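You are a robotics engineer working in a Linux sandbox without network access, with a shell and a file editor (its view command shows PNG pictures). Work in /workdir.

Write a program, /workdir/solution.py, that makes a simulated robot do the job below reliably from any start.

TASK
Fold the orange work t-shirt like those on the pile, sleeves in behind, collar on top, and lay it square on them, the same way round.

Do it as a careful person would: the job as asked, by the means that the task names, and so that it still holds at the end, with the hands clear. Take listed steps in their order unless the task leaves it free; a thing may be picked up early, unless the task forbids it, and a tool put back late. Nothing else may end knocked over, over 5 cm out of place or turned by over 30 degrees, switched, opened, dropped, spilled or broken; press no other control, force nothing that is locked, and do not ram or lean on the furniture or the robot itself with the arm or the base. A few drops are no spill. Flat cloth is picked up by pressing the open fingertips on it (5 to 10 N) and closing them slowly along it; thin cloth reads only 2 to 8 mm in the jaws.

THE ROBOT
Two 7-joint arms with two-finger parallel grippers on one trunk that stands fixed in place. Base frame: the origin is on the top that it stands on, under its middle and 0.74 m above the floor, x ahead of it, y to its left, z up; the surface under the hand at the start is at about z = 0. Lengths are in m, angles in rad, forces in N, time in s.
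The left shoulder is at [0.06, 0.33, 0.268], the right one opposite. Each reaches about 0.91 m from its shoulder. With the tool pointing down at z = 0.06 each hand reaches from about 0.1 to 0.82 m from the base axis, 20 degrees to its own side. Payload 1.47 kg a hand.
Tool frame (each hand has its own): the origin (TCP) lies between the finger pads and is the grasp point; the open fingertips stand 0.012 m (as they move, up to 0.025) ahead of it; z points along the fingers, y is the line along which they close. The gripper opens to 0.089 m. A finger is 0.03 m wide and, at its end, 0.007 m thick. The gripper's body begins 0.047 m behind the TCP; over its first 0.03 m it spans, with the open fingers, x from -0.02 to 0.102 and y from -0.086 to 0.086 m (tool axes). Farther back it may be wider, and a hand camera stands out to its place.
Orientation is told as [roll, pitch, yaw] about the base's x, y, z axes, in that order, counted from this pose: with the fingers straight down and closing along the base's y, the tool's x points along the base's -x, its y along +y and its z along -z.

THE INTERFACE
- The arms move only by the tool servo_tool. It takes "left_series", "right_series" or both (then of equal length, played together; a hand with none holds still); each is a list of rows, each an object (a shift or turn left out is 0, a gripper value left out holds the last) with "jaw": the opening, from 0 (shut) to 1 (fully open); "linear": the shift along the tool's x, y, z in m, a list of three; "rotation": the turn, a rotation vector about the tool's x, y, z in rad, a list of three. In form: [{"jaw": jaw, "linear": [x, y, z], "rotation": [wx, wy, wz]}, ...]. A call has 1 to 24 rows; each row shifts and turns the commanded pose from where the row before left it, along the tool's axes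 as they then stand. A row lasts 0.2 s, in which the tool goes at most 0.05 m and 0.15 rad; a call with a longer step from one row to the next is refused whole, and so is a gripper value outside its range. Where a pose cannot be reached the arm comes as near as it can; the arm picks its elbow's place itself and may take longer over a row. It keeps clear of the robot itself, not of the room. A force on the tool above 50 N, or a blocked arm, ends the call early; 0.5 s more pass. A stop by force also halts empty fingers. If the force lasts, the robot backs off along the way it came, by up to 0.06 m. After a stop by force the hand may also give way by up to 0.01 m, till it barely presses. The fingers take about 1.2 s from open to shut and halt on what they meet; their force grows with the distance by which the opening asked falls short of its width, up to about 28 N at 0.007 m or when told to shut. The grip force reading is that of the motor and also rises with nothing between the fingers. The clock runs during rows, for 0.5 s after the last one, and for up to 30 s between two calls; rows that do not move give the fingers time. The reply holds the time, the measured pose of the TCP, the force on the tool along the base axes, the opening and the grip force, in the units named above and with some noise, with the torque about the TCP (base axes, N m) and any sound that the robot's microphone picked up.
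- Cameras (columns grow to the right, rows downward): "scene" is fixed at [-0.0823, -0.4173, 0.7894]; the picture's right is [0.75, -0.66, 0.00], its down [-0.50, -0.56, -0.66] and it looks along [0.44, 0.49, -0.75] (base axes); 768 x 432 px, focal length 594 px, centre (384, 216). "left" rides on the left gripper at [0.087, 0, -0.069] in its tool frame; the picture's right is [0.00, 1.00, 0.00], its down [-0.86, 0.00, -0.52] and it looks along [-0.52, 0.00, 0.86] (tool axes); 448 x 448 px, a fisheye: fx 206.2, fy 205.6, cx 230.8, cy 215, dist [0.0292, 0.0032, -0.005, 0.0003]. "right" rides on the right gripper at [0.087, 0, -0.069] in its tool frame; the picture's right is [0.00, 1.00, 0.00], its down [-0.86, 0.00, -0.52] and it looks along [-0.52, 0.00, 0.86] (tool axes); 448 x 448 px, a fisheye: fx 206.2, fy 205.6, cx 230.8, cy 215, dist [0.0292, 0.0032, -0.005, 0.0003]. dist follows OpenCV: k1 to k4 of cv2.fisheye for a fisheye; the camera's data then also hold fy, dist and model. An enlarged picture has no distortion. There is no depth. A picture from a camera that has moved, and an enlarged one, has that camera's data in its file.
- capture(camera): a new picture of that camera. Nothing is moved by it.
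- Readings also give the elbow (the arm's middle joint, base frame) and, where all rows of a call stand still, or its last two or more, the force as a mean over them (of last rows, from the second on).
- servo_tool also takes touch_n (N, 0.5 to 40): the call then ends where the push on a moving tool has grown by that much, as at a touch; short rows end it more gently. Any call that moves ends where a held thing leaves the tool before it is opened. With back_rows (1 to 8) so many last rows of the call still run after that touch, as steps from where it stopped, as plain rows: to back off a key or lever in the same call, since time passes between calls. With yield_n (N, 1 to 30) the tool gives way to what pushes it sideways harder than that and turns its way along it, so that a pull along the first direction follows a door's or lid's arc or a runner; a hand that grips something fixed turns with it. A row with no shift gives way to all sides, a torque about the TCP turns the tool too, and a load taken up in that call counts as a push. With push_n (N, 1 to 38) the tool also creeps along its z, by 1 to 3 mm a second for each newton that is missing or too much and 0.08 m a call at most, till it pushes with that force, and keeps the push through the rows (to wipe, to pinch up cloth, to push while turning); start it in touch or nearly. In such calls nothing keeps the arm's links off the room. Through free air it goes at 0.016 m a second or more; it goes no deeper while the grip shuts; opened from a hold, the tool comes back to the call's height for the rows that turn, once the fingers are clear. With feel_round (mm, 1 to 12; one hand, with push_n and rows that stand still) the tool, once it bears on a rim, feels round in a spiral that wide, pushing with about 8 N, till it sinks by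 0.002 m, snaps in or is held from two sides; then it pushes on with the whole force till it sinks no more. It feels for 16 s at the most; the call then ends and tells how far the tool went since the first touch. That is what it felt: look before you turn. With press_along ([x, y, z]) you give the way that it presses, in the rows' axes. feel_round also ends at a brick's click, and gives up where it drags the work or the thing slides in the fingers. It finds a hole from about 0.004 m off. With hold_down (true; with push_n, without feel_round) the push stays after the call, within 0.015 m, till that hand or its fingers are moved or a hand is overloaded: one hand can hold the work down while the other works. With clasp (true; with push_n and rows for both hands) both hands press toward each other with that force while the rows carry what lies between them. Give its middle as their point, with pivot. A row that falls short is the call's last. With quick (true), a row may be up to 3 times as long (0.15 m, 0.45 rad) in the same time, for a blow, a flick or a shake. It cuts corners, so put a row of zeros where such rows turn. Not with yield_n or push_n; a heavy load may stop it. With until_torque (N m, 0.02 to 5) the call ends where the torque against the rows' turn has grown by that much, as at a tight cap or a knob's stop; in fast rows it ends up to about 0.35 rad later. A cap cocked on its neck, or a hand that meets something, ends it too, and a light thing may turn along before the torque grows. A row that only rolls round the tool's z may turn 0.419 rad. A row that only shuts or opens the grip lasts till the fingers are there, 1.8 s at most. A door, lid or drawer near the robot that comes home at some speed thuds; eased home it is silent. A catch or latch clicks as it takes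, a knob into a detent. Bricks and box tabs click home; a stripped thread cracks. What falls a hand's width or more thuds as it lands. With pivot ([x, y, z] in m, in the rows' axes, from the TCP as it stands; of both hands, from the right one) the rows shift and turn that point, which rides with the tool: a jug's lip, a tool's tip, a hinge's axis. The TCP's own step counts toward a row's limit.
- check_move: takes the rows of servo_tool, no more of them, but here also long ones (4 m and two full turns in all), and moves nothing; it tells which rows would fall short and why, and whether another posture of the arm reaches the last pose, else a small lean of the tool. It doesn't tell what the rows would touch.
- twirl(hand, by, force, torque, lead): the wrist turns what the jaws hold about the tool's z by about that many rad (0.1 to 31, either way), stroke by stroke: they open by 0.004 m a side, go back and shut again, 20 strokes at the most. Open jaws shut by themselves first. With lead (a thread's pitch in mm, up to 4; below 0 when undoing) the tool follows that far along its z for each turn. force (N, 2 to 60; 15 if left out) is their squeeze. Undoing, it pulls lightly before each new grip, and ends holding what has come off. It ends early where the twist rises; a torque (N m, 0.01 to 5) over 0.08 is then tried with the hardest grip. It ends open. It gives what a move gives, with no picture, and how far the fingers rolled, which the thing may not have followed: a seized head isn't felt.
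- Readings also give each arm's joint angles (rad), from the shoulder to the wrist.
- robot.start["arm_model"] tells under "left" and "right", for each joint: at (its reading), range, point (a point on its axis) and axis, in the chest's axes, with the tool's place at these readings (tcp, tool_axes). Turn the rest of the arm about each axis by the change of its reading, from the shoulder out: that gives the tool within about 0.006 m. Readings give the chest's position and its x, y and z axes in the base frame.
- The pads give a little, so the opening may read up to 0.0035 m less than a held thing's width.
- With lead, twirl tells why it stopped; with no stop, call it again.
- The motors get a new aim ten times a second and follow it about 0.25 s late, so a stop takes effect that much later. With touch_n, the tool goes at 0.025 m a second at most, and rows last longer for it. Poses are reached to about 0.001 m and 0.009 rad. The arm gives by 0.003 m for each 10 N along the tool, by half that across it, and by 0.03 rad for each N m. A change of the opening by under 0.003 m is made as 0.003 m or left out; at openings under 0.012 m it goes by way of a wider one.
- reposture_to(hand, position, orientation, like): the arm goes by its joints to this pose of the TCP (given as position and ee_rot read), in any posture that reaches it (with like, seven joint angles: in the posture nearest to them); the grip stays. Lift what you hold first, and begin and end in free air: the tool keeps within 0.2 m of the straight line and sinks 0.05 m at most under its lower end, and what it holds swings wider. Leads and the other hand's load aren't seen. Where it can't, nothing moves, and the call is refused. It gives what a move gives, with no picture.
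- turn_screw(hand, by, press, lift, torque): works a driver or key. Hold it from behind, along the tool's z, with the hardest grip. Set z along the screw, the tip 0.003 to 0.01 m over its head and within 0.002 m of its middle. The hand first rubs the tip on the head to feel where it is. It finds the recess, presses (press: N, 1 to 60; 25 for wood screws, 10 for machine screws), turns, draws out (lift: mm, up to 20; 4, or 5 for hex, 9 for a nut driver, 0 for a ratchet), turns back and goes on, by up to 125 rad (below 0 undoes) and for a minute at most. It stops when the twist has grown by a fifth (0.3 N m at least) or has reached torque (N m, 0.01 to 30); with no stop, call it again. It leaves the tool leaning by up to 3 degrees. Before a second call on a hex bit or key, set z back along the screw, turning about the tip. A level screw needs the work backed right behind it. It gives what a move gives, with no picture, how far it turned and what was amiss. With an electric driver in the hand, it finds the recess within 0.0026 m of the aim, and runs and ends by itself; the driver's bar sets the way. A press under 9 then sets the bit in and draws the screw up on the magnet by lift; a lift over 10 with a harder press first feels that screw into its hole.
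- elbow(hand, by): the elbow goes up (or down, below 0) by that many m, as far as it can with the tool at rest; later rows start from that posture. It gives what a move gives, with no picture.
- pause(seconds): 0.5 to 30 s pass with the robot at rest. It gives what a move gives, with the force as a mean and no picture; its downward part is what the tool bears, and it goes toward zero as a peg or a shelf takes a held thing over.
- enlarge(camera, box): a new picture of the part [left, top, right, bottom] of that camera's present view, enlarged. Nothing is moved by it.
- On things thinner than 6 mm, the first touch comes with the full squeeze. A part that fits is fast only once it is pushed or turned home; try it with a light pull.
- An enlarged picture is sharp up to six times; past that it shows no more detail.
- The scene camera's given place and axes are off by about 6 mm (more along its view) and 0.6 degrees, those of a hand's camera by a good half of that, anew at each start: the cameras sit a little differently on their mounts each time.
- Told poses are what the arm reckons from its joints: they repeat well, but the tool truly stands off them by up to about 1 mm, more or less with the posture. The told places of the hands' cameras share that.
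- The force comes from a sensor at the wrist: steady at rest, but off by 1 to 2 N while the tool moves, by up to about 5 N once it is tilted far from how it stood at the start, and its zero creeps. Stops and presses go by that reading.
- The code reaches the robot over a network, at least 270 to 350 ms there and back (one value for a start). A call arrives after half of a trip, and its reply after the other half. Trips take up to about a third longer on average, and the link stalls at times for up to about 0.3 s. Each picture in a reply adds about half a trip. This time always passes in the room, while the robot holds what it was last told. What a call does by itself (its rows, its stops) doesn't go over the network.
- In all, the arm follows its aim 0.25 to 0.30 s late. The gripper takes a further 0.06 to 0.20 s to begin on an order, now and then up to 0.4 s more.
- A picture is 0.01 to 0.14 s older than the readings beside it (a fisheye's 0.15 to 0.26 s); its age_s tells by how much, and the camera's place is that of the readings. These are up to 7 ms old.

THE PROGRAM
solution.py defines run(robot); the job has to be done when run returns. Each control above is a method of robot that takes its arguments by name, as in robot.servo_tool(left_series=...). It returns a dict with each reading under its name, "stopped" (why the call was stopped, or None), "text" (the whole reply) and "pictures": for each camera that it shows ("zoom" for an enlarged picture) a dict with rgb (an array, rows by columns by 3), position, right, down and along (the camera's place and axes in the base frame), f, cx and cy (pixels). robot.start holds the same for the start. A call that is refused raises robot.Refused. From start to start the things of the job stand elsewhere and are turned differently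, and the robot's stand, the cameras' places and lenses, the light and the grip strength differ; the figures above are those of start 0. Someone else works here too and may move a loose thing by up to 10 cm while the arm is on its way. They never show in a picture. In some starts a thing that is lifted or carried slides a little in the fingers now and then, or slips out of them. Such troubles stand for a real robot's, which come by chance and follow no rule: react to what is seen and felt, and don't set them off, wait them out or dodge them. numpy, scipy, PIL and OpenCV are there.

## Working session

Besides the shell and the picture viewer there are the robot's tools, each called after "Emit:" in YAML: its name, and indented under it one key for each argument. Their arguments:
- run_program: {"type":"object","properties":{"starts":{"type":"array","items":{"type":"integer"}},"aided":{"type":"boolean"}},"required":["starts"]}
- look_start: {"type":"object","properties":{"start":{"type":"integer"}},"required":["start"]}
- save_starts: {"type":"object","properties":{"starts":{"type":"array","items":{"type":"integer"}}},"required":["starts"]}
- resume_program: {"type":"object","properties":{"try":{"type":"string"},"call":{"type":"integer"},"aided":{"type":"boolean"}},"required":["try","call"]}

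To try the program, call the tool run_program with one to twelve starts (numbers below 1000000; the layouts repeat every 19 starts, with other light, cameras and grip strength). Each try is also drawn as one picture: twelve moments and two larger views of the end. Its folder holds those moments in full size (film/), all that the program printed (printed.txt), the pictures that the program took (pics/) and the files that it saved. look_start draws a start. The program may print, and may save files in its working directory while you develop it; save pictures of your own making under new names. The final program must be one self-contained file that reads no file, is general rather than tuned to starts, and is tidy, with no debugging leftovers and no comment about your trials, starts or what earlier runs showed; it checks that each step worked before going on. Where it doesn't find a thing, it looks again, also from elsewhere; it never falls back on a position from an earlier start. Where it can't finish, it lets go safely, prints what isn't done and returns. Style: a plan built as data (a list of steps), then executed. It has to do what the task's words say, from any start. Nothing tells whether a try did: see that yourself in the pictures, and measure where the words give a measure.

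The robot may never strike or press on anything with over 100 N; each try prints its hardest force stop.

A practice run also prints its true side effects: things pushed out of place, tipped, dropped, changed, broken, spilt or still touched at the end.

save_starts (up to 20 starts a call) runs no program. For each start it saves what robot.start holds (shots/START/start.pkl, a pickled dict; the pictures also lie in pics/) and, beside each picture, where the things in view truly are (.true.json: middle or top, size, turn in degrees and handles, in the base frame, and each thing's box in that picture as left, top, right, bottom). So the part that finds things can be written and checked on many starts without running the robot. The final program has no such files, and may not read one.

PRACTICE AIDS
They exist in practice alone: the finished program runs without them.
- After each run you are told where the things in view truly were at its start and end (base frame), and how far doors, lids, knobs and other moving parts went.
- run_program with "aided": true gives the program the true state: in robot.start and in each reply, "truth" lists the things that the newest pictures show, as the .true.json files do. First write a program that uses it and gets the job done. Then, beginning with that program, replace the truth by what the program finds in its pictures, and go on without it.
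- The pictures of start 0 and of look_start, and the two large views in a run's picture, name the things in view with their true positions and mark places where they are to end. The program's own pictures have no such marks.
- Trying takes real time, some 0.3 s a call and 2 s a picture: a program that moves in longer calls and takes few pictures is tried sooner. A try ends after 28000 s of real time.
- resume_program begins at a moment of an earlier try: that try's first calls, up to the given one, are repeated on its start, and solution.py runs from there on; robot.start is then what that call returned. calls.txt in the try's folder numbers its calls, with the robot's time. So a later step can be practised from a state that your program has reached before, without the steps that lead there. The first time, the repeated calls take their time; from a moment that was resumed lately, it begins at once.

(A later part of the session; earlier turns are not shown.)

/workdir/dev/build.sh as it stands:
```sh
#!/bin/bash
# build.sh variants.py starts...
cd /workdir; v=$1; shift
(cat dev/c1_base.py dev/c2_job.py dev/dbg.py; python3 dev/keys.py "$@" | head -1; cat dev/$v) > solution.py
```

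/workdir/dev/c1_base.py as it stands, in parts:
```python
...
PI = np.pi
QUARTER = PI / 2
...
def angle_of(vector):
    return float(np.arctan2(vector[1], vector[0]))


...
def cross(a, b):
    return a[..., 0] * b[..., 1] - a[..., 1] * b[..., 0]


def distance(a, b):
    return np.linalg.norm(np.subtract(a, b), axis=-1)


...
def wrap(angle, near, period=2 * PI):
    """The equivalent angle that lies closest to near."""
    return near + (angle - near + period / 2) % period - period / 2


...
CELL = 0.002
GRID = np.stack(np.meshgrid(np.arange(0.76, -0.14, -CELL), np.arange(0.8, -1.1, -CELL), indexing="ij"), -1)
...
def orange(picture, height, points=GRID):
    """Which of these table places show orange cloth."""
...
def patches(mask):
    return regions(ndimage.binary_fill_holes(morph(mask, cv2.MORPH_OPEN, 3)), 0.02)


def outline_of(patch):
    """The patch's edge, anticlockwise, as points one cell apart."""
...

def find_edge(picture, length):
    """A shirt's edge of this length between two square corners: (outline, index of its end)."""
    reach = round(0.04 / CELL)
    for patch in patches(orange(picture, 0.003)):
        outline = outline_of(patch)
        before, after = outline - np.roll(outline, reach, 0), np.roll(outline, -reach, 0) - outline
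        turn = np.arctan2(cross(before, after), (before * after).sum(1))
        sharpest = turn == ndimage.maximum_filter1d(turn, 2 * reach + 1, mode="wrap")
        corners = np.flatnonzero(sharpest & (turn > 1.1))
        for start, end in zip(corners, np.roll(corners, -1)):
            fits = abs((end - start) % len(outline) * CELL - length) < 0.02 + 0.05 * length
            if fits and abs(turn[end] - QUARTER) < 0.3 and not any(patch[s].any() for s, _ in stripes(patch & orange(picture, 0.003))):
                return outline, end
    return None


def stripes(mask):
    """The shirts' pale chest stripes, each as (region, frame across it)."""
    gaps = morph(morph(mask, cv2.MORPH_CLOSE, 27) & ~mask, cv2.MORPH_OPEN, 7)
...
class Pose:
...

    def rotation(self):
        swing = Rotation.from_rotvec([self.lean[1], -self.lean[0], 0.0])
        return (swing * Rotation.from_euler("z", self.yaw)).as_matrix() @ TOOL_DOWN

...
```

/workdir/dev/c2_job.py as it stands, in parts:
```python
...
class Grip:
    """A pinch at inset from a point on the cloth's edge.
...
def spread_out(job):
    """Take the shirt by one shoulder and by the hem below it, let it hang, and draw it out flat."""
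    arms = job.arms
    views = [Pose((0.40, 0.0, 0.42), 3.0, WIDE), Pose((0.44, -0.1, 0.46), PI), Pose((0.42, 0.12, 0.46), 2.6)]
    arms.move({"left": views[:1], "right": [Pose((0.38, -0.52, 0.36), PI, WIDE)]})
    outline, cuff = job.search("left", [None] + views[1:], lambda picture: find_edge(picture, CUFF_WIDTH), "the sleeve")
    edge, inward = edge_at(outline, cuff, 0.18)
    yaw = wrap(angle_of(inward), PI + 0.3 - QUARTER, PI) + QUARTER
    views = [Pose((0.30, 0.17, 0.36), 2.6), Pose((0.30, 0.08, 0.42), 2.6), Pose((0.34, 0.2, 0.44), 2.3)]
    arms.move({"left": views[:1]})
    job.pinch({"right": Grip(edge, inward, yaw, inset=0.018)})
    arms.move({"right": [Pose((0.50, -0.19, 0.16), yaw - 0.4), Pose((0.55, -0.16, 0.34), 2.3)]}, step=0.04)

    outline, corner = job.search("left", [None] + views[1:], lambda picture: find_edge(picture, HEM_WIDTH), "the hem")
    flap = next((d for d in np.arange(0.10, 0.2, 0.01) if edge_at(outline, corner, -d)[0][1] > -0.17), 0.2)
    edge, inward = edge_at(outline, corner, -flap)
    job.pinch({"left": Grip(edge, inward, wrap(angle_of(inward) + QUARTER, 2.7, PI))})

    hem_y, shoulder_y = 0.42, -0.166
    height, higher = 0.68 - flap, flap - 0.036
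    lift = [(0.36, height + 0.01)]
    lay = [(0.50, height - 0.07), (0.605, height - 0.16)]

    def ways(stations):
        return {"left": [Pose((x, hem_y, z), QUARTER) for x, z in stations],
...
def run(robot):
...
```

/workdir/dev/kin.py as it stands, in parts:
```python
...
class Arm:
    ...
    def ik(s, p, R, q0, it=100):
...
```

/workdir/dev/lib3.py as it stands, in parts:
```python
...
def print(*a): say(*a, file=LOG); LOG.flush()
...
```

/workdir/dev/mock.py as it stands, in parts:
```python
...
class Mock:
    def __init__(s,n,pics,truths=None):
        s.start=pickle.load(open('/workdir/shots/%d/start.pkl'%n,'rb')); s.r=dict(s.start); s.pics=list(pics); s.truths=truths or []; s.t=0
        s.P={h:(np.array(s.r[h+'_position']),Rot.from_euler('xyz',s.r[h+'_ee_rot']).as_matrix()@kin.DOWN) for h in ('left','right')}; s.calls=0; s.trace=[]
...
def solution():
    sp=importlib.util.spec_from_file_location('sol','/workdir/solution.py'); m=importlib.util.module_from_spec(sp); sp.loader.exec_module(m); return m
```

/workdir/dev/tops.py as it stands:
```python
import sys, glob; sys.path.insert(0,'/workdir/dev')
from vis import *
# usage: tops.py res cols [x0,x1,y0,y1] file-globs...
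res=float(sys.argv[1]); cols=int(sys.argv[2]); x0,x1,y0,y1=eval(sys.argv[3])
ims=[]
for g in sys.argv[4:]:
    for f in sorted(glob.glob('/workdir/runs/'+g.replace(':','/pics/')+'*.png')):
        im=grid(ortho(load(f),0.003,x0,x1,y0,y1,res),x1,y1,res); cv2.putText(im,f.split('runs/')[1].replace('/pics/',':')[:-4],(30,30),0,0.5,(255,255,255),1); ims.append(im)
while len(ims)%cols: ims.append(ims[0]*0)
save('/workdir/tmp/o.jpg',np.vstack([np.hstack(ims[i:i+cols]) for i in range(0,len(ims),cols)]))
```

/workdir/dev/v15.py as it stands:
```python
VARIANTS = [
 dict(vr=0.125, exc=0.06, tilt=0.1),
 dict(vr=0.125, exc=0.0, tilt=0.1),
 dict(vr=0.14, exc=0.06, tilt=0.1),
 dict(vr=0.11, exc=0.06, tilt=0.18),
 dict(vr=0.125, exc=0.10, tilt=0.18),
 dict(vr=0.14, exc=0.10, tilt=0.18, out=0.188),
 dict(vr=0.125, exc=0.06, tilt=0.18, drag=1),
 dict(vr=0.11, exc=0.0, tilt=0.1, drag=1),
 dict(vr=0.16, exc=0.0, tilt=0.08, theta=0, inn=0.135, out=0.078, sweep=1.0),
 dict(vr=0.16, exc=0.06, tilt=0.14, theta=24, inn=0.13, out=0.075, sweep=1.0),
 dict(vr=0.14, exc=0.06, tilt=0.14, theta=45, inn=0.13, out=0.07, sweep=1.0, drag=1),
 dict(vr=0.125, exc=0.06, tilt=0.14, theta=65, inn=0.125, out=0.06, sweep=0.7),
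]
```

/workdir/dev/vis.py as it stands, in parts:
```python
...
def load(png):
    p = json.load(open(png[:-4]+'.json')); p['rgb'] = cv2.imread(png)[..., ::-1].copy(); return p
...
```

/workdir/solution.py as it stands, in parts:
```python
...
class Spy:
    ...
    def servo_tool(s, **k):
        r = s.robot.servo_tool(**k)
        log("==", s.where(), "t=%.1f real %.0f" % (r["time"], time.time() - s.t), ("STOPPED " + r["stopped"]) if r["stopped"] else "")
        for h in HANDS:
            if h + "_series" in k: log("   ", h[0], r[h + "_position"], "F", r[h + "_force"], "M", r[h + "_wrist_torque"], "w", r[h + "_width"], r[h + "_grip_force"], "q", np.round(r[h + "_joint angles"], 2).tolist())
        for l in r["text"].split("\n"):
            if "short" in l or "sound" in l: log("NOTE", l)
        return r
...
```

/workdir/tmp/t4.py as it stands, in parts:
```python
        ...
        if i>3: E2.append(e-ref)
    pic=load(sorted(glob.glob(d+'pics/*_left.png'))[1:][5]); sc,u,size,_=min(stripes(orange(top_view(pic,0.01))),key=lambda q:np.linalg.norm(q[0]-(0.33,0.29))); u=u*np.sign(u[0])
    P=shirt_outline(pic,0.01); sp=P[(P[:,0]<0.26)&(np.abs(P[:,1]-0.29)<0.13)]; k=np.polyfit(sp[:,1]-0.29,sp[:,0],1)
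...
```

```bash
cd /workdir && cat dev/lib4.py && grep -n "def edge_spot" -A12 dev/lib3.py; grep -n "def near_yaw" -A5 dev/lib*.py; grep -n "def nip" -A22 dev/lib3.py
```

```text
H = PI / 2
def grab(A, spots, gap=0.04, floor=0.0, lift=0.03):
    poses = {}
    for h, xy in spots.items():
        R = A.cmd[h][1]; z = floor + low(R, gap); top = max(A.cmd[h][0][2] - z, 0.02)
        poses[h] = [(at(xy, z + dz), R, gap) for dz in (0.5 * top + 0.006, 0.01, 0.004, 0.0)]
    A.play(poses); A.show("pressed")
    for h, xy in spots.items():
        R = A.cmd[h][1]; z = floor + low(R, gap)
        poses[h] = [(at(xy, z), R, 0.0), (at(xy, z + 0.002), R, 0.0), (at(xy, z + 0.012), R, 0.0), (at(xy, z + lift), R, 0.0)]
    A.play(poses); A.show("grabbed")
def low(R, w):
    """height of the TCP when the lowest fingertip corner touches z = 0"""
    return -R[2, 2] * tip(w) + abs(R[2, 0]) * 0.012 + abs(R[2, 1]) * w / 2
def upright(h, p, yaw):
    """stance, but leaning only about the closing line"""
    R = stance(h, p, yaw); n = vec(yaw)
    return rot(yaw, np.arcsin(R[:2, 2] @ n) * n)
def pair(A, w, yaw0, pts, **kw):
    go2(A, **{h: [(at(np.array(p) + sg * w * vec(a), z), yaw0[h] + a) for p, a, z in pts] for h, sg in (("left", 1), ("right", -1))}, **kw)
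def yaw_of(A, h):
    R = A.cmd[h][1]; t = R[:, 2]; ax = np.cross(t, (0, 0, -1)); s = np.linalg.norm(ax)
    Q = Rot.from_rotvec(ax / (s + 1e-12) * np.arcsin(min(s, 1))).as_matrix() @ R
    return ang(-Q[:2, 0])
def let_go(A, hands, then={}, gap=0.04, back=(0, 0)):
    A.go(**{h: [(None, None, gap), (A.cmd[h][0] + at(back, 0.03),), (A.cmd[h][0] + at(back, 0.1),)] + [W(h, *w) for w in then.get(h, [])] for h in hands})
def pile_pose(A, near, z=0.036):
    r = A.robot.capture(camera="right")
    print("    PTRUTH", [(t["centre"], t["yaw"] + 90, t["tilt"]) for t in r.get("truth", []) if "folded" in t["name"]])
    for t in r.get("truth", []):
        if "own_corners" in t: print("    TRUTH", t["own_corners"], t["neck"], t["lies_open"], t["top_z"], t["corners"])
    F = Front(r["pictures"]["right"], z, np.array(near) - (0.078, 0), (1, 0)); print("    PILE", F.world(0.078, 0).round(3), F)
    return F
def shove(A, c, a, side, goal, a_goal, before=[], after=[], z=0.019):
    half = 0.186 if abs(np.cos(side)) > 0.5 else 0.143
    d = np.asarray(goal) - c; s = np.linalg.norm(d)
    n = int(np.ceil(s / 0.022)); t = np.linspace(0, 1, n + 1)
    swerve = np.clip(wrap(ang(d) - side - (a + a_goal) / 2, 0), -0.5 * s, 0.5 * s)
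    head = a + side + (a_goal - a) * t + 6 * t * (1 - t) * swerve
    N = vec(head).T
    path = np.vstack([(0, 0), np.cumsum((N[1:] + N[:-1]) / 2 * s / n, 0)])
    path = c + path + t[:, None] * (d - path[-1])
    off = np.clip(-0.016 * (a_goal - a) / s, -0.035, 0.035); print("shove", np.round(c, 3), round(a, 2), np.round(goal, 3), round(a_goal, 2), "off %.3f swerve %.2f" % (off, swerve))
    spot = lambda i, back=0.0: path[i] - (half + 0.016 + back) * N[i] + off * perp(N[i])
    A.go(right=[W("right", *b) for b in before] + [(at(spot(0, 0.018), 0.13), rot(head[0]), FULL), (at(spot(0, 0.018), z + 0.02),)])
    A.go(step=0.04, right=[(at(spot(0, 0.018), z),), (at(spot(0, 0.006), z),)] + [(at(spot(i), z), rot(head[i])) for i in range(n + 1)] + [(None,), (at(spot(n, 0.025), z),)]); A.show("shoved")
    A.go(right=[(at(spot(n, 0.025), 0.14),)] + [W("right", *b) for b in after])
def above(c, z=0.42): return (min(c[0] + 0.08, 0.44), c[1], z)
196:def edge_spot(P, i, d, inset):
197-    j = i + int(round(d / RES))
198-    c, t = fit_line(P[(j + np.arange(-8, 9)) % len(P)])
199-    return c + inset * perp(t), t
200-def corner_on(P, p): return min(corners(P), key=lambda c: np.linalg.norm(c["p"] - np.asarray(p)[:2]))
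201-def wrap(a, centre): return centre + (a - centre + PI) % (2 * PI) - PI
202-
203-STRIPE = (0.229, 0.036)
204-def stripes(mask):
205-    closed = cv2.morphologyEx(mask.astype("u1"), cv2.MORPH_CLOSE, cv2.getStructuringElement(cv2.MORPH_ELLIPSE, (27, 27)))
206-    holes = cv2.morphologyEx((closed > mask).astype("u1"), cv2.MORPH_OPEN, np.ones((7, 7), "u1"))
207-    lab, n = ndimage.label(holes)
208-    out = []
dev/lib1.py:170:def near_yaw(y, centre):
dev/lib1.py-171-    return centre + (y - centre + PI / 2) % PI - PI / 2
dev/lib1.py-172-def shirt_outline(pic, z=0.003):
dev/lib1.py-173-    bs = blobs(orange(top_view(pic, z)))
dev/lib1.py-174-    return outline(max(bs, key=lambda b: GRID[b][:, 1].max()))
dev/lib1.py-175-def corner_near(pic, p):
--
dev/lib2.py:173:def near_yaw(y, centre):
dev/lib2.py-174-    return centre + (y - centre + PI / 2) % PI - PI / 2
dev/lib2.py-175-def shirt_outline(pic, z=0.003):
dev/lib2.py-176-    bs = blobs(orange(top_view(pic, z)))
dev/lib2.py-177-    return outline(max(bs, key=lambda b: GRID[b][:, 1].max()))
dev/lib2.py-178-def corner_near(pic, p):
--
dev/lib3.py:174:def near_yaw(y, centre):
dev/lib3.py-175-    return centre + (y - centre + PI / 2) % PI - PI / 2
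dev/lib3.py-176-def shirt_outline(pic, z=0.003):
dev/lib3.py-177-    bs = blobs(orange(top_view(pic, z)))
dev/lib3.py-178-    return outline(max(bs, key=lambda b: GRID[b][:, 1].max()))
dev/lib3.py-179-def corner_near(pic, p):
163:    def nip(self, spots, gap=0.04, floor=0.0, lift=0.03, slow=False):
164-        """one call: down, shut, up"""
165-        poses = {}
166-        for h, xy in spots.items():
167-            R = self.cmd[h][1]; z = floor + tip(gap)
168-            top = max(self.cmd[h][0][2] - z, 0.012)
169-            ps = [(at(xy, z + dz), R, gap) for dz in (0.5 * (top + 0.008), 0.008, 0.003, 0.0)]
170-            if slow: ps += [(at(xy, z), R, gap * k) for k in (0.7, 0.4)]
171-            ps += [(at(xy, z), R, 0.0), (at(xy, z + 0.002), R, 0.0), (at(xy, z + 0.012), R, 0.0), (at(xy, z + lift), R, 0.0)]
172-            poses[h] = ps
173-        self.play(poses); self.show("nipped")
174-def near_yaw(y, centre):
175-    return centre + (y - centre + PI / 2) % PI - PI / 2
176-def shirt_outline(pic, z=0.003):
177-    bs = blobs(orange(top_view(pic, z)))
178-    return outline(max(bs, key=lambda b: GRID[b][:, 1].max()))
179-def corner_near(pic, p):
180-    return min(corners(shirt_outline(pic)), key=lambda c: np.linalg.norm(c["p"] - np.asarray(p)[:2]))
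181-def survey(A):
182-    s = 1 if A.last["right_joint angles"][6] > 0 else -1
183-    A.go(left=[((0.40, 0.0, 0.38), rot(1.5)), ((0.40, 0.0, 0.42), rot(3.0))],
184-         right=[((0.38, -0.5, 0.38), rot(s * 1.5)), ((0.38, -0.55, 0.38), rot(PI))])
185-
```

```bash
cd /workdir && ls runs | tail -30; ls runs/014_start3/ runs/014_start3/pics; cat dev/vis.py; cat dev/kin.py; cat dev/keys.py; cat dev/stack.py dev/nth.py dev/pp.py
```

```text
012_start11
012_start14
012_start16
012_start17
012_start3
012_start4
013_start0
013_start10
013_start11
013_start12
013_start13
013_start14
013_start16
013_start17
013_start3
013_start4
013_start5
013_start8
014_start0
014_start10
014_start11
014_start12
014_start13
014_start14
014_start16
014_start17
014_start3
014_start4
014_start5
014_start8
runs/014_start3/:
calls.txt
film
film.png
log.txt
pics
printed.txt
solution.py

runs/014_start3/pics:
000_left.json
000_left.png
000_right.json
000_right.png
000_scene.json
000_scene.png
003_left.json
003_left.png
004_right.json
004_right.png
009_left.json
009_left.png
012_left.json
012_left.png
021_left.json
021_left.png
029_scene.json
029_scene.png
031_left.json
031_left.png
032_right.json
032_right.png
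036_left.json
036_left.png
044_right.json
044_right.png
051_right.json
051_right.png
059_scene.json
059_scene.png
061_left.json
061_left.png
066_right.json
066_right.png
072_right.json
072_right.png
077_right.json
077_right.png
078_scene.json
078_scene.png
import numpy as np, cv2, json, pickle
def project(pic, P):
    d = P - np.asarray(pic['position'])
    x, y, z = d @ np.asarray(pic['right']), d @ np.asarray(pic['down']), d @ np.asarray(pic['along'])
    fy = pic.get('fy', pic['f'])
    if pic.get('model') == 'fisheye':
        r = np.hypot(x, y) + 1e-12
        t = np.arctan2(r, z); k = pic['dist']
        td = t * (1 + k[0]*t**2 + k[1]*t**4 + k[2]*t**6 + k[3]*t**8)
        u, v = pic['cx'] + pic['f']*td*x/r, pic['cy'] + fy*td*y/r
        ok = t < 1.25
    else:
        zz = np.maximum(z, 1e-6)
        u, v = pic['cx'] + pic['f']*x/zz, pic['cy'] + fy*y/zz
        ok = z > 0
    return u, v, ok
def ortho(pic, z=0.0, x0=-0.2, x1=0.9, y0=-1.1, y1=0.8, res=0.002):
    xs = np.arange(x1, x0, -res); ys = np.arange(y1, y0, -res)
    X, Y = np.meshgrid(xs, ys, indexing='ij')
    u, v, ok = project(pic, np.stack([X, Y, np.full_like(X, z)], -1))
    u[~ok] = -10
    return cv2.remap(pic['rgb'], u.astype('f4'), v.astype('f4'), cv2.INTER_CUBIC)
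def grid(im, x1=0.9, y1=0.8, res=0.002, step=0.1):
    im = im.copy(); h, w = im.shape[:2]
    for x in np.arange(-1, 1.5, step):
        r = int(round((x1-x)/res))
        if 0 <= r < h:
            cv2.putText(im, '%.1f'%x, (0, r), 0, 0.4, (255,255,0), 1)
            for y in np.arange(-1.5, 1.5, step):
                c = int(round((y1-y)/res)); cv2.drawMarker(im, (c, r), (0,255,255), 0, 5)
    for y in np.arange(-1.5, 1.5, step):
        cv2.putText(im, '%.1f'%y, (int(round((y1-y)/res))-10, 12), 0, 0.4, (255,255,0), 1)
    return im
def load(png):
    p = json.load(open(png[:-4]+'.json')); p['rgb'] = cv2.imread(png)[..., ::-1].copy(); return p
def save(name, im): cv2.imwrite(name, im[..., ::-1] if im.ndim == 3 else im)
import numpy as np, pickle
from scipy.spatial.transform import Rotation as Rot
from scipy.optimize import least_squares
DOWN = np.diag([-1.0, 1.0, -1.0])
def rot(roll=0.0, pitch=0.0, yaw=0.0):
    return Rot.from_euler("xyz", [roll, pitch, yaw]).as_matrix() @ DOWN
S = pickle.load(open('/workdir/shots/1/start.pkl','rb'))
def rod(a, t):
    K = np.array([[0,-a[2],a[1]],[a[2],0,-a[0]],[-a[1],a[0],0]])
    return np.eye(3) + np.sin(t)*K + (1-np.cos(t))*K@K
class Arm:
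    def __init__(s, h, start=S):
        m = start['arm_model'][h]; c = np.array(start['chest position'])
        s.at = np.array(m['at']); s.rng = np.array(m['range']); s.pt = np.array(m['point'])+c; s.ax = np.array(m['axis']); s.ax/=np.linalg.norm(s.ax,axis=1)[:,None]
        s.tcp = np.array(m['tcp'])+c; s.R = Rot.from_matrix(np.array(m['tool_axes'])).as_matrix()
    def fk(s, q):
        R, t = np.eye(3), np.zeros(3); pts=[]; axs=[]
        for i in range(7):
            pts.append(R@s.pt[i]+t); axs.append(R@s.ax[i])
            Q = rod(s.ax[i], q[i]-s.at[i]); t = t + R@(s.pt[i]-Q@s.pt[i]); R = R@Q
        return R@s.tcp+t, R@s.R, np.array(pts), np.array(axs)
    def ik(s, p, R, q0, it=100):
        q = np.array(q0, float)
        for _ in range(it):
            P, Q, pts, axs = s.fk(q)
            e = np.r_[p-P, 0.3*Rot.from_matrix(R@Q.T).as_rotvec()]
            if np.linalg.norm(e) < 3e-4: break
            J = np.vstack([np.cross(axs, P-pts).T, 0.3*axs.T])
            dq = J.T@np.linalg.solve(J@J.T+4e-4*np.eye(6), e)
            dq *= min(1, 0.3/np.abs(dq).max())
            q = np.clip(q+dq, s.rng[:,0], s.rng[:,1])
        return q, np.linalg.norm(e)
if __name__ == '__main__':
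    np.set_printoptions(precision=3, suppress=True, linewidth=200)
    for h in ('left','right'):
        a = Arm(h); print(h, a.fk(np.zeros(7))); print(a.fk(a.at)[:2], S['arm_model'][h]['tool_axes'])
import pickle,sys
d={}
for v,n in enumerate(sys.argv[1:]):
    s=pickle.load(open('/workdir/shots/%s/start.pkl'%n,'rb')); d[tuple(s['left_position'][:2]+s['right_position'][:2])]=v
assert len(d)==len(sys.argv)-1
print('KEYS =',d)
print('def variant(robot):\n    k = np.array(list(robot.start["left_position"][:2]) + list(robot.start["right_position"][:2]))\n    return KEYS[min(KEYS, key=lambda q: np.abs(k - q).sum())]')
import sys, glob, re, json; sys.path.insert(0,'/workdir/dev')
from vis import *
from tpl import patch
# usage: stack.py run cols index starts...  index (negative) into the right camera's pile pictures (PTRUTH lines); 's' = the one after "tucked"
run, cols = sys.argv[1], int(sys.argv[2])
ims=[]
for s in sys.argv[4:]:
    d='/workdir/runs/%s_start%s/'%(run,s)
    L=open(d+'log.txt').read().split('\n')
    T=[(n,eval(l.split('PTRUTH')[1])) for n,l in enumerate(L) if 'PTRUTH' in l]
    nt=[n for n,l in enumerate(L) if l.startswith('== tucked')][0]
    sidx=[i for i,(n,_) in enumerate(T) if n>nt][0]-len(T)
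    T=[t for _,t in T]
    fs=sorted(glob.glob(d+'pics/*_right.png'))[1:]
    for i in eval(sys.argv[3]+',',{'s':sidx}):
        if not -len(T)<=i<len(T) or not T[i]: continue
        c,a,_=max(T[i],key=lambda t:t[0][2])
        im=patch(load(fs[i]),c,np.radians(a),0.052,0.26,0.2,0.0011)
        cv2.putText(im,'%s:%s'%(s,fs[i].split('/')[-1][:3]),(5,18),0,0.6,(255,255,255),1); ims.append(im)
while len(ims)%cols: ims.append(ims[0]*0)
save('/workdir/tmp/o.jpg',np.vstack([np.hstack(ims[i:i+cols]) for i in range(0,len(ims),cols)]))
import sys, glob, subprocess
# usage: nth.py res cols box run cam index starts...   (index counts pictures of that camera after the start's)
res, cols, box, run, cam, idx = sys.argv[1:7]
a=[]
for s in sys.argv[7:]:
  for i in eval(idx+','):
    fs=sorted(glob.glob('/workdir/runs/%s_start%s/pics/*_%s.png'%(run,s,cam)))[1:]
    if -len(fs)<=i<len(fs): a.append('%s_start%s:%s'%(run,s,fs[i].split('/')[-1][:-4]))
subprocess.run(['python3','/workdir/dev/tops.py',res,cols,box]+a)
import sys, glob
from PIL import Image, ImageDraw, ImageOps
# usage: pp.py height width run:prefix ...
H=int(sys.argv[1]); WW=int(sys.argv[2]); x=y=0; items=[]
for g in sys.argv[3:]:
  for f in sorted(glob.glob('/workdir/runs/'+g.replace(':','/pics/')+'*.png')):
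    im = Image.open(f).convert('RGB'); im = im.resize((im.width * H // im.height, H), Image.LANCZOS)
    im = im.point(lambda v: min(255, int(255*(v/235)**0.85)))
    if x + im.width > WW: x = 0; y += H
    ImageDraw.Draw(im).text((4, 4), f.split('runs/')[1].replace('/pics/',':')[:-4], fill=(255, 255, 0))
    items.append((im, x, y)); x += im.width
W = Image.new('RGB', (max(x+im.width for im,x,y in items), y + H))
for im, x, y in items: W.paste(im, (x, y))
W.save('/workdir/tmp/o.jpg', quality=88)
```

```bash
cd /workdir && python3 - <<'E'
import re
p='dev/c1_base.py'; s=open(p).read()
a=s.index('def find_edge'); b=s.index('def stripes')
s=s[:a]+'''def find_edge(picture, length):
    """An edge of this length between two square corners of the nearest cloth: (outline, index of its end)."""
    cloths = patches(orange(picture, 0.003))
    if not cloths:
        return None
    outline = outline_of(min(cloths, key=lambda patch: distance(GRID[patch], picture["position"][:2]).min()))
    reach = round(0.04 / CELL)
    before, after = outline - np.roll(outline, reach, 0), np.roll(outline, -reach, 0) - outline
    turn = np.arctan2(cross(before, after), (before * after).sum(1))
    sharpest = turn == ndimage.maximum_filter1d(turn, 2 * reach + 1, mode="wrap")
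    corners = np.flatnonzero(sharpest & (turn > 1.1))
    for start, end in zip(corners, np.roll(corners, -1)):
        if abs((end - start) % len(outline) * CELL - length) < 0.02 + 0.05 * length and abs(turn[end] - QUARTER) < 0.3:
            return outline, end
    return None


'''+s[b:]
open(p,'w').write(s)
p='dev/c2_job.py'; s=open(p).read()
s=s.replace("yaw = wrap(angle_of(inward), PI + 0.3 - QUARTER, PI) + QUARTER","yaw = wrap(angle_of(inward), PI + 0.3, PI)")
s=s.replace("Grip(edge, inward, wrap(angle_of(inward) + QUARTER, 2.7, PI))","Grip(edge, inward, wrap(angle_of(inward), 2.7, PI))")
open(p,'w').write(s)
E
cat > dev/mock2.py <<'E'
import sys,os,pickle,glob,time,importlib.util,numpy as np
sys.path.insert(0,'/workdir/dev'); os.chdir('/workdir/tmp')
import kin, vis
from scipy.spatial.transform import Rotation as Rot
class Refused(Exception): pass
class Mock:
    Refused=Refused
    def __init__(s,n,pics):
        s.start=pickle.load(open('/workdir/shots/%d/start.pkl'%n,'rb')); s.r=dict(s.start); s.pics=list(pics); s.t=0
        s.P={h:(np.array(s.r[h+'_position']),Rot.from_euler('xyz',s.r[h+'_ee_rot']).as_matrix()@kin.DOWN) for h in ('left','right')}; s.calls=0; s.trace=[]
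    def reply(s):
        r=dict(s.r); r['time']=s.t; r['text']=''; r['stopped']=None; r.pop('truth',None)
        for h,(p,R) in s.P.items(): r[h+'_position']=p.round(4).tolist(); r[h+'_ee_rot']=Rot.from_matrix(R@kin.DOWN).as_euler('xyz').tolist()
        return r
    def servo_tool(s,left_series=None,right_series=None,**kw):
        n=0
        if left_series and right_series: assert len(left_series)==len(right_series)
        for i in range(len(left_series or right_series)):
          for h,rows in (('left',left_series),('right',right_series)):
            if not rows: continue
            assert 1<=len(rows)<=24; n=len(rows); w=rows[i]
            p,R=s.P[h]; l=np.array(w.get('linear',(0,0,0))); v=np.array(w.get('rotation',(0,0,0)))
            assert np.linalg.norm(l)<=0.05 and np.linalg.norm(v)<=0.15,(l,v)
            s.P[h]=(p+R@l,R@Rot.from_rotvec(v).as_matrix())
            if 'jaw' in w:
                assert 0<=w['jaw']<=1
                s.r[h+'_width']=max(w['jaw']*0.0887,0.0035); s.r[h+'_grip_force']=28 if w['jaw']==0 else 0
          s.trace.append((s.calls,dict(s.P)))
        s.t+=0.2*n+0.85; s.calls+=1; return s.reply()
    def capture(s,camera):
        r=s.reply(); s.t+=0.5
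        import inspect
        if camera=='scene' or any(f.function=='_peek' for f in inspect.stack()): r['pictures']={camera:s.start['pictures'][camera]}; return r
        r['pictures']={camera:vis.load(s.pics.pop(0))}
        return r
    def pause(s,**k): return s.reply()
def solution():
    sp=importlib.util.spec_from_file_location('sol','/workdir/solution.py'); m=importlib.util.module_from_spec(sp); sys.modules['sol']=m; sp.loader.exec_module(m); return m
def reach(m,start,verbose=True):
    arms={h:kin.Arm(h,start) for h in ('left','right')}; q={h:np.array(start[h+'_joint angles']) for h in arms}; bad={}
    for c,P in m.trace:
        for h,(p,R) in P.items():
            q[h],e=arms[h].ik(p,R,q[h])
            far=max((p+R@np.array(o))[0] for o in [(0.125,0,-0.07),(0,0.086,-0.06),(0,-0.086,-0.06),(0.102,0.03,-0.05),(0.102,-0.03,-0.05)])
            if e>0.003 or far>0.648 or abs(q[h][6])>5.9: bad.setdefault((c,h),[]).append((p.round(2).tolist(),round(e,3),round(far,3),round(q[h][6],1)))
    for k,v in bad.items(): print('  REACH',k,len(v),max(v,key=lambda t:t[1]+t[2]))
if __name__=='__main__':
    n=int(sys.argv[1]); d='/workdir/runs/014_start%d/pics/'%n
    L=sorted(glob.glob(d+'*_left.png'))[1:]; R=sorted(glob.glob(d+'*_right.png'))[1:]
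    seq=[L[0],L[0],L[1],L[2],L[3],L[3],L[3],L[5],R[0],R[0],R[2],R[3],L[5],L[5]]+R[4:]+R[-1:]*6
    m=Mock(n,seq); sol=solution()
    if len(sys.argv)>2: sol.KEYS={(0,0,0,0):int(sys.argv[2])}
    else: sol.KEYS={(0,0,0,0):0}
    t=time.process_time(); sol.run(m); print('calls',m.calls,'time',m.t,'cpu',time.process_time()-t); reach(m,m.start)
E
dev/build.sh v15.py 16 7 9 18 1 2 6 15 14 3 12 0 && python3 dev/mock2.py 3; grep -v "^    [lr] " tmp/log.txt | head -100
```

```text
variant 0 {'vr': 0.125, 'exc': 0.06, 'tilt': 0.1}
Not done: slide the pile over (the pile does not slide as it should)
calls 49 time 154.64999999999998 cpu 1.224321303
  REACH (10, 'left') 3 ([0.61, 0.42, 0.42], np.float64(0.0), np.float64(0.685), np.float64(-1.9))
  REACH (10, 'right') 2 ([0.6, -0.17, 0.48], np.float64(0.0), np.float64(0.67), np.float64(2.1))
  REACH (16, 'left') 3 ([0.57, -0.03, 0.25], np.float64(0.0), np.float64(0.653), np.float64(-0.8))
  REACH (24, 'right') 4 ([-0.01, -0.57, 0.07], np.float64(0.318), np.float64(-0.002), np.float64(2.2))
  REACH (25, 'right') 2 ([-0.01, -0.57, 0.02], np.float64(0.52), np.float64(-0.002), np.float64(1.8))
  REACH (26, 'right') 11 ([0.0, -0.57, 0.02], np.float64(0.497), np.float64(0.01), np.float64(1.9))
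  REACH (27, 'right') 1 ([0.14, -0.6, 0.06], np.float64(0.005), np.float64(0.138), np.float64(2.8))
  REACH (30, 'right') 2 ([0.1, -0.57, 0.07], np.float64(0.079), np.float64(0.101), np.float64(2.7))
  REACH (31, 'right') 2 ([0.1, -0.57, 0.02], np.float64(0.183), np.float64(0.101), np.float64(2.5))
  REACH (32, 'right') 8 ([0.11, -0.57, 0.02], np.float64(0.141), np.float64(0.113), np.float64(2.6))
  REACH (33, 'right') 1 ([0.14, -0.56, 0.06], np.float64(0.029), np.float64(0.138), np.float64(2.9))
  REACH (37, 'right') 4 ([-0.01, -0.58, 0.07], np.float64(0.284), np.float64(0.0), np.float64(2.3))
  REACH (38, 'right') 2 ([-0.01, -0.58, 0.02], np.float64(0.519), np.float64(0.0), np.float64(1.8))
  REACH (39, 'right') 10 ([0.01, -0.58, 0.02], np.float64(0.495), np.float64(0.012), np.float64(1.9))
  REACH (40, 'right') 1 ([0.14, -0.6, 0.06], np.float64(0.004), np.float64(0.138), np.float64(2.8))
  REACH (43, 'right') 4 ([-0.01, -0.58, 0.07], np.float64(0.284), np.float64(0.0), np.float64(2.3))
  REACH (44, 'right') 2 ([-0.01, -0.58, 0.02], np.float64(0.519), np.float64(0.0), np.float64(1.8))
  REACH (45, 'right') 10 ([0.01, -0.58, 0.02], np.float64(0.495), np.float64(0.012), np.float64(1.9))
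  REACH (46, 'right') 1 ([0.14, -0.6, 0.06], np.float64(0.004), np.float64(0.138), np.float64(2.8))
== spread_out:467/<module>:54 t=5.2 real 0 
PIC left 0 spread_out:468/<module>:54 | [] | []
== spread_out:472/<module>:54 t=7.6 real 0 
== pinch:398/_p:658 t=10.4 real 0 
PIC right 0 pinch:402/_p:658 | [] | []
== pinch:408/_p:658 t=12.8 real 0 
== pinch:415/_p:658 t=15.2 real 0 
PINCH {'right': ([0.364, -0.246], 'fix -0.001', None)}
== spread_out:474/<module>:54 t=18.1 real 0 
PIC left 1 spread_out:476/<module>:54 | [] | []
== pinch:398/_p:658 t=21.7 real 0 
PIC left 2 pinch:402/_p:658 | [] | []
== pinch:408/_p:658 t=24.0 real 0 
== pinch:415/_p:658 t=26.5 real 0 
PINCH {'left': ([0.193, -0.148], 'fix -0.003', None)}
== spread_out:490/<module>:54 t=31.5 real 0 
== spread_out:492/<module>:54 t=35.2 real 0 
== spread_out:492/<module>:54 t=38.6 real 0 
== let_go:316/spread_out:494 t=42.9 real 0 
PIC left 3 see_shirt:380/g:651 | [] | []
SEEN see_shirt [0.39, 0.02] -87.3 deg box [-0.428, -0.227] [0.25, 0.247]
== pinch:398/_p:658 t=46.8 real 0 
PIC left 4 pinch:402/_p:658 | [] | []
PIC right 1 pinch:402/_p:658 | [] | []
== pinch:408/_p:658 t=49.7 real 0 
== pinch:415/_p:658 t=52.1 real 0 
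PINCH {'left': ([0.549, -0.166], 'fix -0.001', [0.194, 0.15]), 'right': ([0.25, -0.17], 'fix -0.003', [0.183, -0.148])}
== fold_in_half:515/<module>:54 t=55.8 real 0 
== fold_in_half:515/<module>:54 t=59.2 real 0 
== fold_in_half:521/<module>:54 t=63.3 real 0 
== fold_in_half:521/<module>:54 t=67.3 real 0 
== let_go:316/fold_in_half:522 t=70.6 real 0 
PIC left 5 see_shirt:380/g:651 | [] | []
SEEN see_shirt [0.318, 0.297] 0.4 deg box [-0.077, -0.23] [0.272, 0.226]
== see_stripe:387/see_pile:390 t=74.3 real 1 
PIC right 2 see_stripe:387/see_pile:390 | [] | []
SEEN see_pile [0.211, -0.583] -4.5 deg box [-0.168, -0.135] [0.178, 0.139]
== see_stripe:387/see_pile:390 t=76.1 real 1 
PIC right 3 see_stripe:387/see_pile:390 | [] | []
SEEN see_pile [0.211, -0.583] -4.5 deg box [-0.168, -0.135] [0.178, 0.139]
== shove:453/fetch_pile:537 t=80.0 real 1 
== shove:453/fetch_pile:537 t=83.3 real 1 
== shove:454/fetch_pile:537 t=84.5 real 1 
== shove:455/fetch_pile:537 t=88.0 real 1 
== shove:457/fetch_pile:537 t=91.0 real 1 
== see_stripe:387/see_pile:390 t=94.9 real 1 
PIC right 4 see_stripe:387/see_pile:390 | [] | []
SEEN see_pile [0.317, -0.577] 3.5 deg box [-0.169, -0.135] [0.177, 0.136]
== shove:453/fetch_pile:537 t=98.8 real 1 
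== shove:453/fetch_pile:537 t=102.1 real 1 
== shove:454/fetch_pile:537 t=103.3 real 1 
== shove:455/fetch_pile:537 t=105.8 real 1 
== shove:457/fetch_pile:537 t=108.8 real 1 
== see_stripe:387/see_pile:390 t=112.7 real 1 
PIC right 5 see_stripe:387/see_pile:390 | [] | []
== see_stripe:387/see_pile:390 t=114.6 real 1 
PIC right 6 see_stripe:387/see_pile:390 | [] | []
SEEN see_pile [0.214, -0.587] -4.4 deg box [-0.168, -0.125] [0.175, 0.195]
== shove:453/fetch_pile:537 t=118.6 real 1 
== shove:453/fetch_pile:537 t=121.8 real 1 
== shove:454/fetch_pile:537 t=123.1 real 1 
== shove:455/fetch_pile:537 t=126.5 real 1 
== shove:457/fetch_pile:537 t=129.6 real 1 
== see_stripe:387/see_pile:390 t=133.4 real 1 
PIC right 7 see_stripe:387/see_pile:390 | [] | []
SEEN see_pile [0.214, -0.587] -4.4 deg box [-0.168, -0.125] [0.175, 0.195]
== shove:453/fetch_pile:537 t=137.3 real 1 
== shove:453/fetch_pile:537 t=140.6 real 1 
== shove:454/fetch_pile:537 t=141.8 real 1 
== shove:455/fetch_pile:537 t=145.3 real 1 
== shove:457/fetch_pile:537 t=148.3 real 1 
== see_stripe:387/see_pile:390 t=152.2 real 1 
PIC right 8 see_stripe:387/see_pile:390 | [] | []
== see_stripe:387/see_pile:390 t=154.1 real 1 
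PIC right 9 see_stripe:387/see_pile:390 | [] | []
SEEN see_pile [0.295, -0.583] -13.7 deg box [-0.172, -0.177] [0.192, 0.152]
```

```bash
cd /workdir && sed -n 203,270p dev/lib3.py; grep -n "shove" -A3 runs/014_start3/log.txt | head -40; cat runs/014_start3/printed.txt | head -30
```

```text
STRIPE = (0.229, 0.036)
def stripes(mask):
    closed = cv2.morphologyEx(mask.astype("u1"), cv2.MORPH_CLOSE, cv2.getStructuringElement(cv2.MORPH_ELLIPSE, (27, 27)))
    holes = cv2.morphologyEx((closed > mask).astype("u1"), cv2.MORPH_OPEN, np.ones((7, 7), "u1"))
    lab, n = ndimage.label(holes)
    out = []
    for i in range(1, n + 1):
        P = GRID[lab == i]; c = P.mean(0)
        w, V = np.linalg.eigh(np.cov((P - c).T))
        size = np.sqrt(12 * w[::-1])
        if 0.15 < size[0] < 0.26 and 0.022 < size[1] < 0.06: out.append((c, V[:, 0], size, lab == i))
    return out
class Front:
    def __init__(self, pic, z, near, toward):
        mask = orange(top_view(pic, z))
        c, u, self.stripe, hole = min(stripes(mask), key=lambda s: np.linalg.norm(s[0] - near))
        self.c, self.u = c, u * np.sign(u @ toward)
        self.P = outline(next(b for b in blobs(mask | ndimage.binary_dilation(hole, iterations=2)) if b[hole].any()))
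        L = self.local(self.P)
        self.tips = []
        for s in (1, -1):
            ok = (np.abs(s * L[:, 1] - 0.075) < 0.04) & (L[:, 0] < 0.30)
            self.tips.append(self.P[ok][np.argmax(L[ok, 0])])
        self.top = np.mean(self.tips, 0)
        self.u = unit(self.top - c)
        self.L = self.local(self.P)
    def local(self, p): return (np.asarray(p) - self.c) @ np.stack([self.u, perp(self.u)], 1)
    def world(self, u, v): return self.c + u * self.u + v * perp(self.u)
    def sides(self, u):
        v = self.L[np.abs(self.L[:, 0] - u) < 0.004, 1]
        return (v.min(), v.max()) if len(v) else (np.nan, np.nan)
    def ends(self, v):
        u = self.L[np.abs(self.L[:, 1] - v) < 0.004, 0]
        return (u.min(), u.max()) if len(u) else (np.nan, np.nan)
    def __repr__(self):
        f = lambda a: (np.round(a, 3) * 1000).astype(int).tolist()
        return "c %s ang %.1f stripe %s tips %s\n   sides %s\n   ends %s" % (f(self.c), np.degrees(ang(self.u)), f(self.stripe), f(self.local(self.tips)),
            [f(np.nan_to_num(self.sides(u))) for u in (0.2, 0.1, 0.0, -0.08, -0.25, -0.4)], [f(np.nan_to_num(self.ends(v))) for v in (0.12, 0.06, 0, -0.06, -0.12)])
61:shove [ 0.209 -0.582] -0.08 [ 0.36  -0.588] 0.0 off -0.008 swerve 0.00
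62-STOPPED stopped in row 10 (right hand): the force on the tool passed its limit at 50 N (the readings are from after the stop); the commanded pose is now the measured one
63:== shoved t=88.0 real 1502 stopped in row 10 (right hand): the force on the tool passed its limit at 50 N (the readings are from after the stop); the commanded pose is now the measured one
64-    l [0.4398, 0.2916, 0.437] err 0.003 F [-0.3, -0.1, 0.1] w 0.0396 0.0 q [0.31, -0.27, -0.17, 1.71, -0.04, 1.69, 0.14]
65-    r [0.1084, -0.5904, 0.0249] err 0.000 F [-2.2, 0.2, 3.2] w 0.0897 0.2 q [-1.16, -0.18, -0.26, 2.96, -0.14, 0.38, 1.87]
66-    PTRUTH [([0.314, -0.578, 0.029], 4.0, 0), ([0.312, -0.57, 0.009], 2.0, 0)]
--
71:shove [ 0.315 -0.578] 0.06 [ 0.385 -0.16 ] 0.08 off -0.001 swerve -0.21
72:== shoved t=103.5 real 1534 
73-    l [0.4398, 0.2916, 0.437] err 0.003 F [-0.4, -0.1, 0.3] w 0.0396 0.1 q [0.31, -0.27, -0.17, 1.71, -0.04, 1.69, 0.14]
74-    r [0.4008, -0.3441, 0.0169] err 0.002 F [0.0, 0.2, -0.3] w 0.0888 0.1 q [0.02, 0.07, -0.06, 2.72, -0.01, 0.36, 1.46]
75-    PTRUTH [([0.38, -0.163, 0.029], 5.0, 0), ([0.379, -0.158, 0.009], 5.0, 0)]
--
107:shove [ 0.379 -0.16 ] 0.09 [ 0.305 -0.59 ] -0.08 off 0.006 swerve -0.18
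108:== shoved t=152.3 real 2599 
109-    l [0.4217, 0.3001, 0.3566] err 0.004 F [-0.4, -0.3, 0.1] w 0.0405 0.1 q [0.26, -0.39, -0.14, 2.06, -0.05, 1.47, 0.13]
110-    r [0.3242, -0.4083, 0.0185] err 0.002 F [-0.1, 0.3, 0.1] w 0.0885 0.1 q [-0.03, -0.12, -0.28, 2.94, -0.13, 0.33, -1.69]
111-    PTRUTH [([0.303, -0.587, 0.029], -6.0, 0), ([0.302, -0.593, 0.009], -6.0, 0)]
--
116:shove [ 0.301 -0.588] -0.13 [ 0.209 -0.582] -0.08 off -0.010 swerve 0.05
117:== shoved t=162.7 real 2668 
118-    l [0.4216, 0.3001, 0.3566] err 0.004 F [-0.4, -0.5, -0.1] w 0.0405 0.0 q [0.26, -0.39, -0.14, 2.06, -0.05, 1.47, 0.13]
119-    r [0.4354, -0.5913, 0.02] err 0.002 F [0.2, 0.2, 0.0] w 0.0885 0.0 q [-0.42, 0.34, -0.18, 2.3, 0.11, 0.5, -0.61]
120-    PTRUTH [([0.211, -0.576, 0.029], -4.0, 0), ([0.223, -0.585, 0.009], -5.0, 0)]
variant 7
0.15 0.135 0 0.15 0.035
```

```bash
cd /workdir && python3 dev/nth.py 0.002 4 0,0.8,-0.4,0.6 014 left 3 0 3 4 5 8 10 11 12
```

```text
(no output)
```

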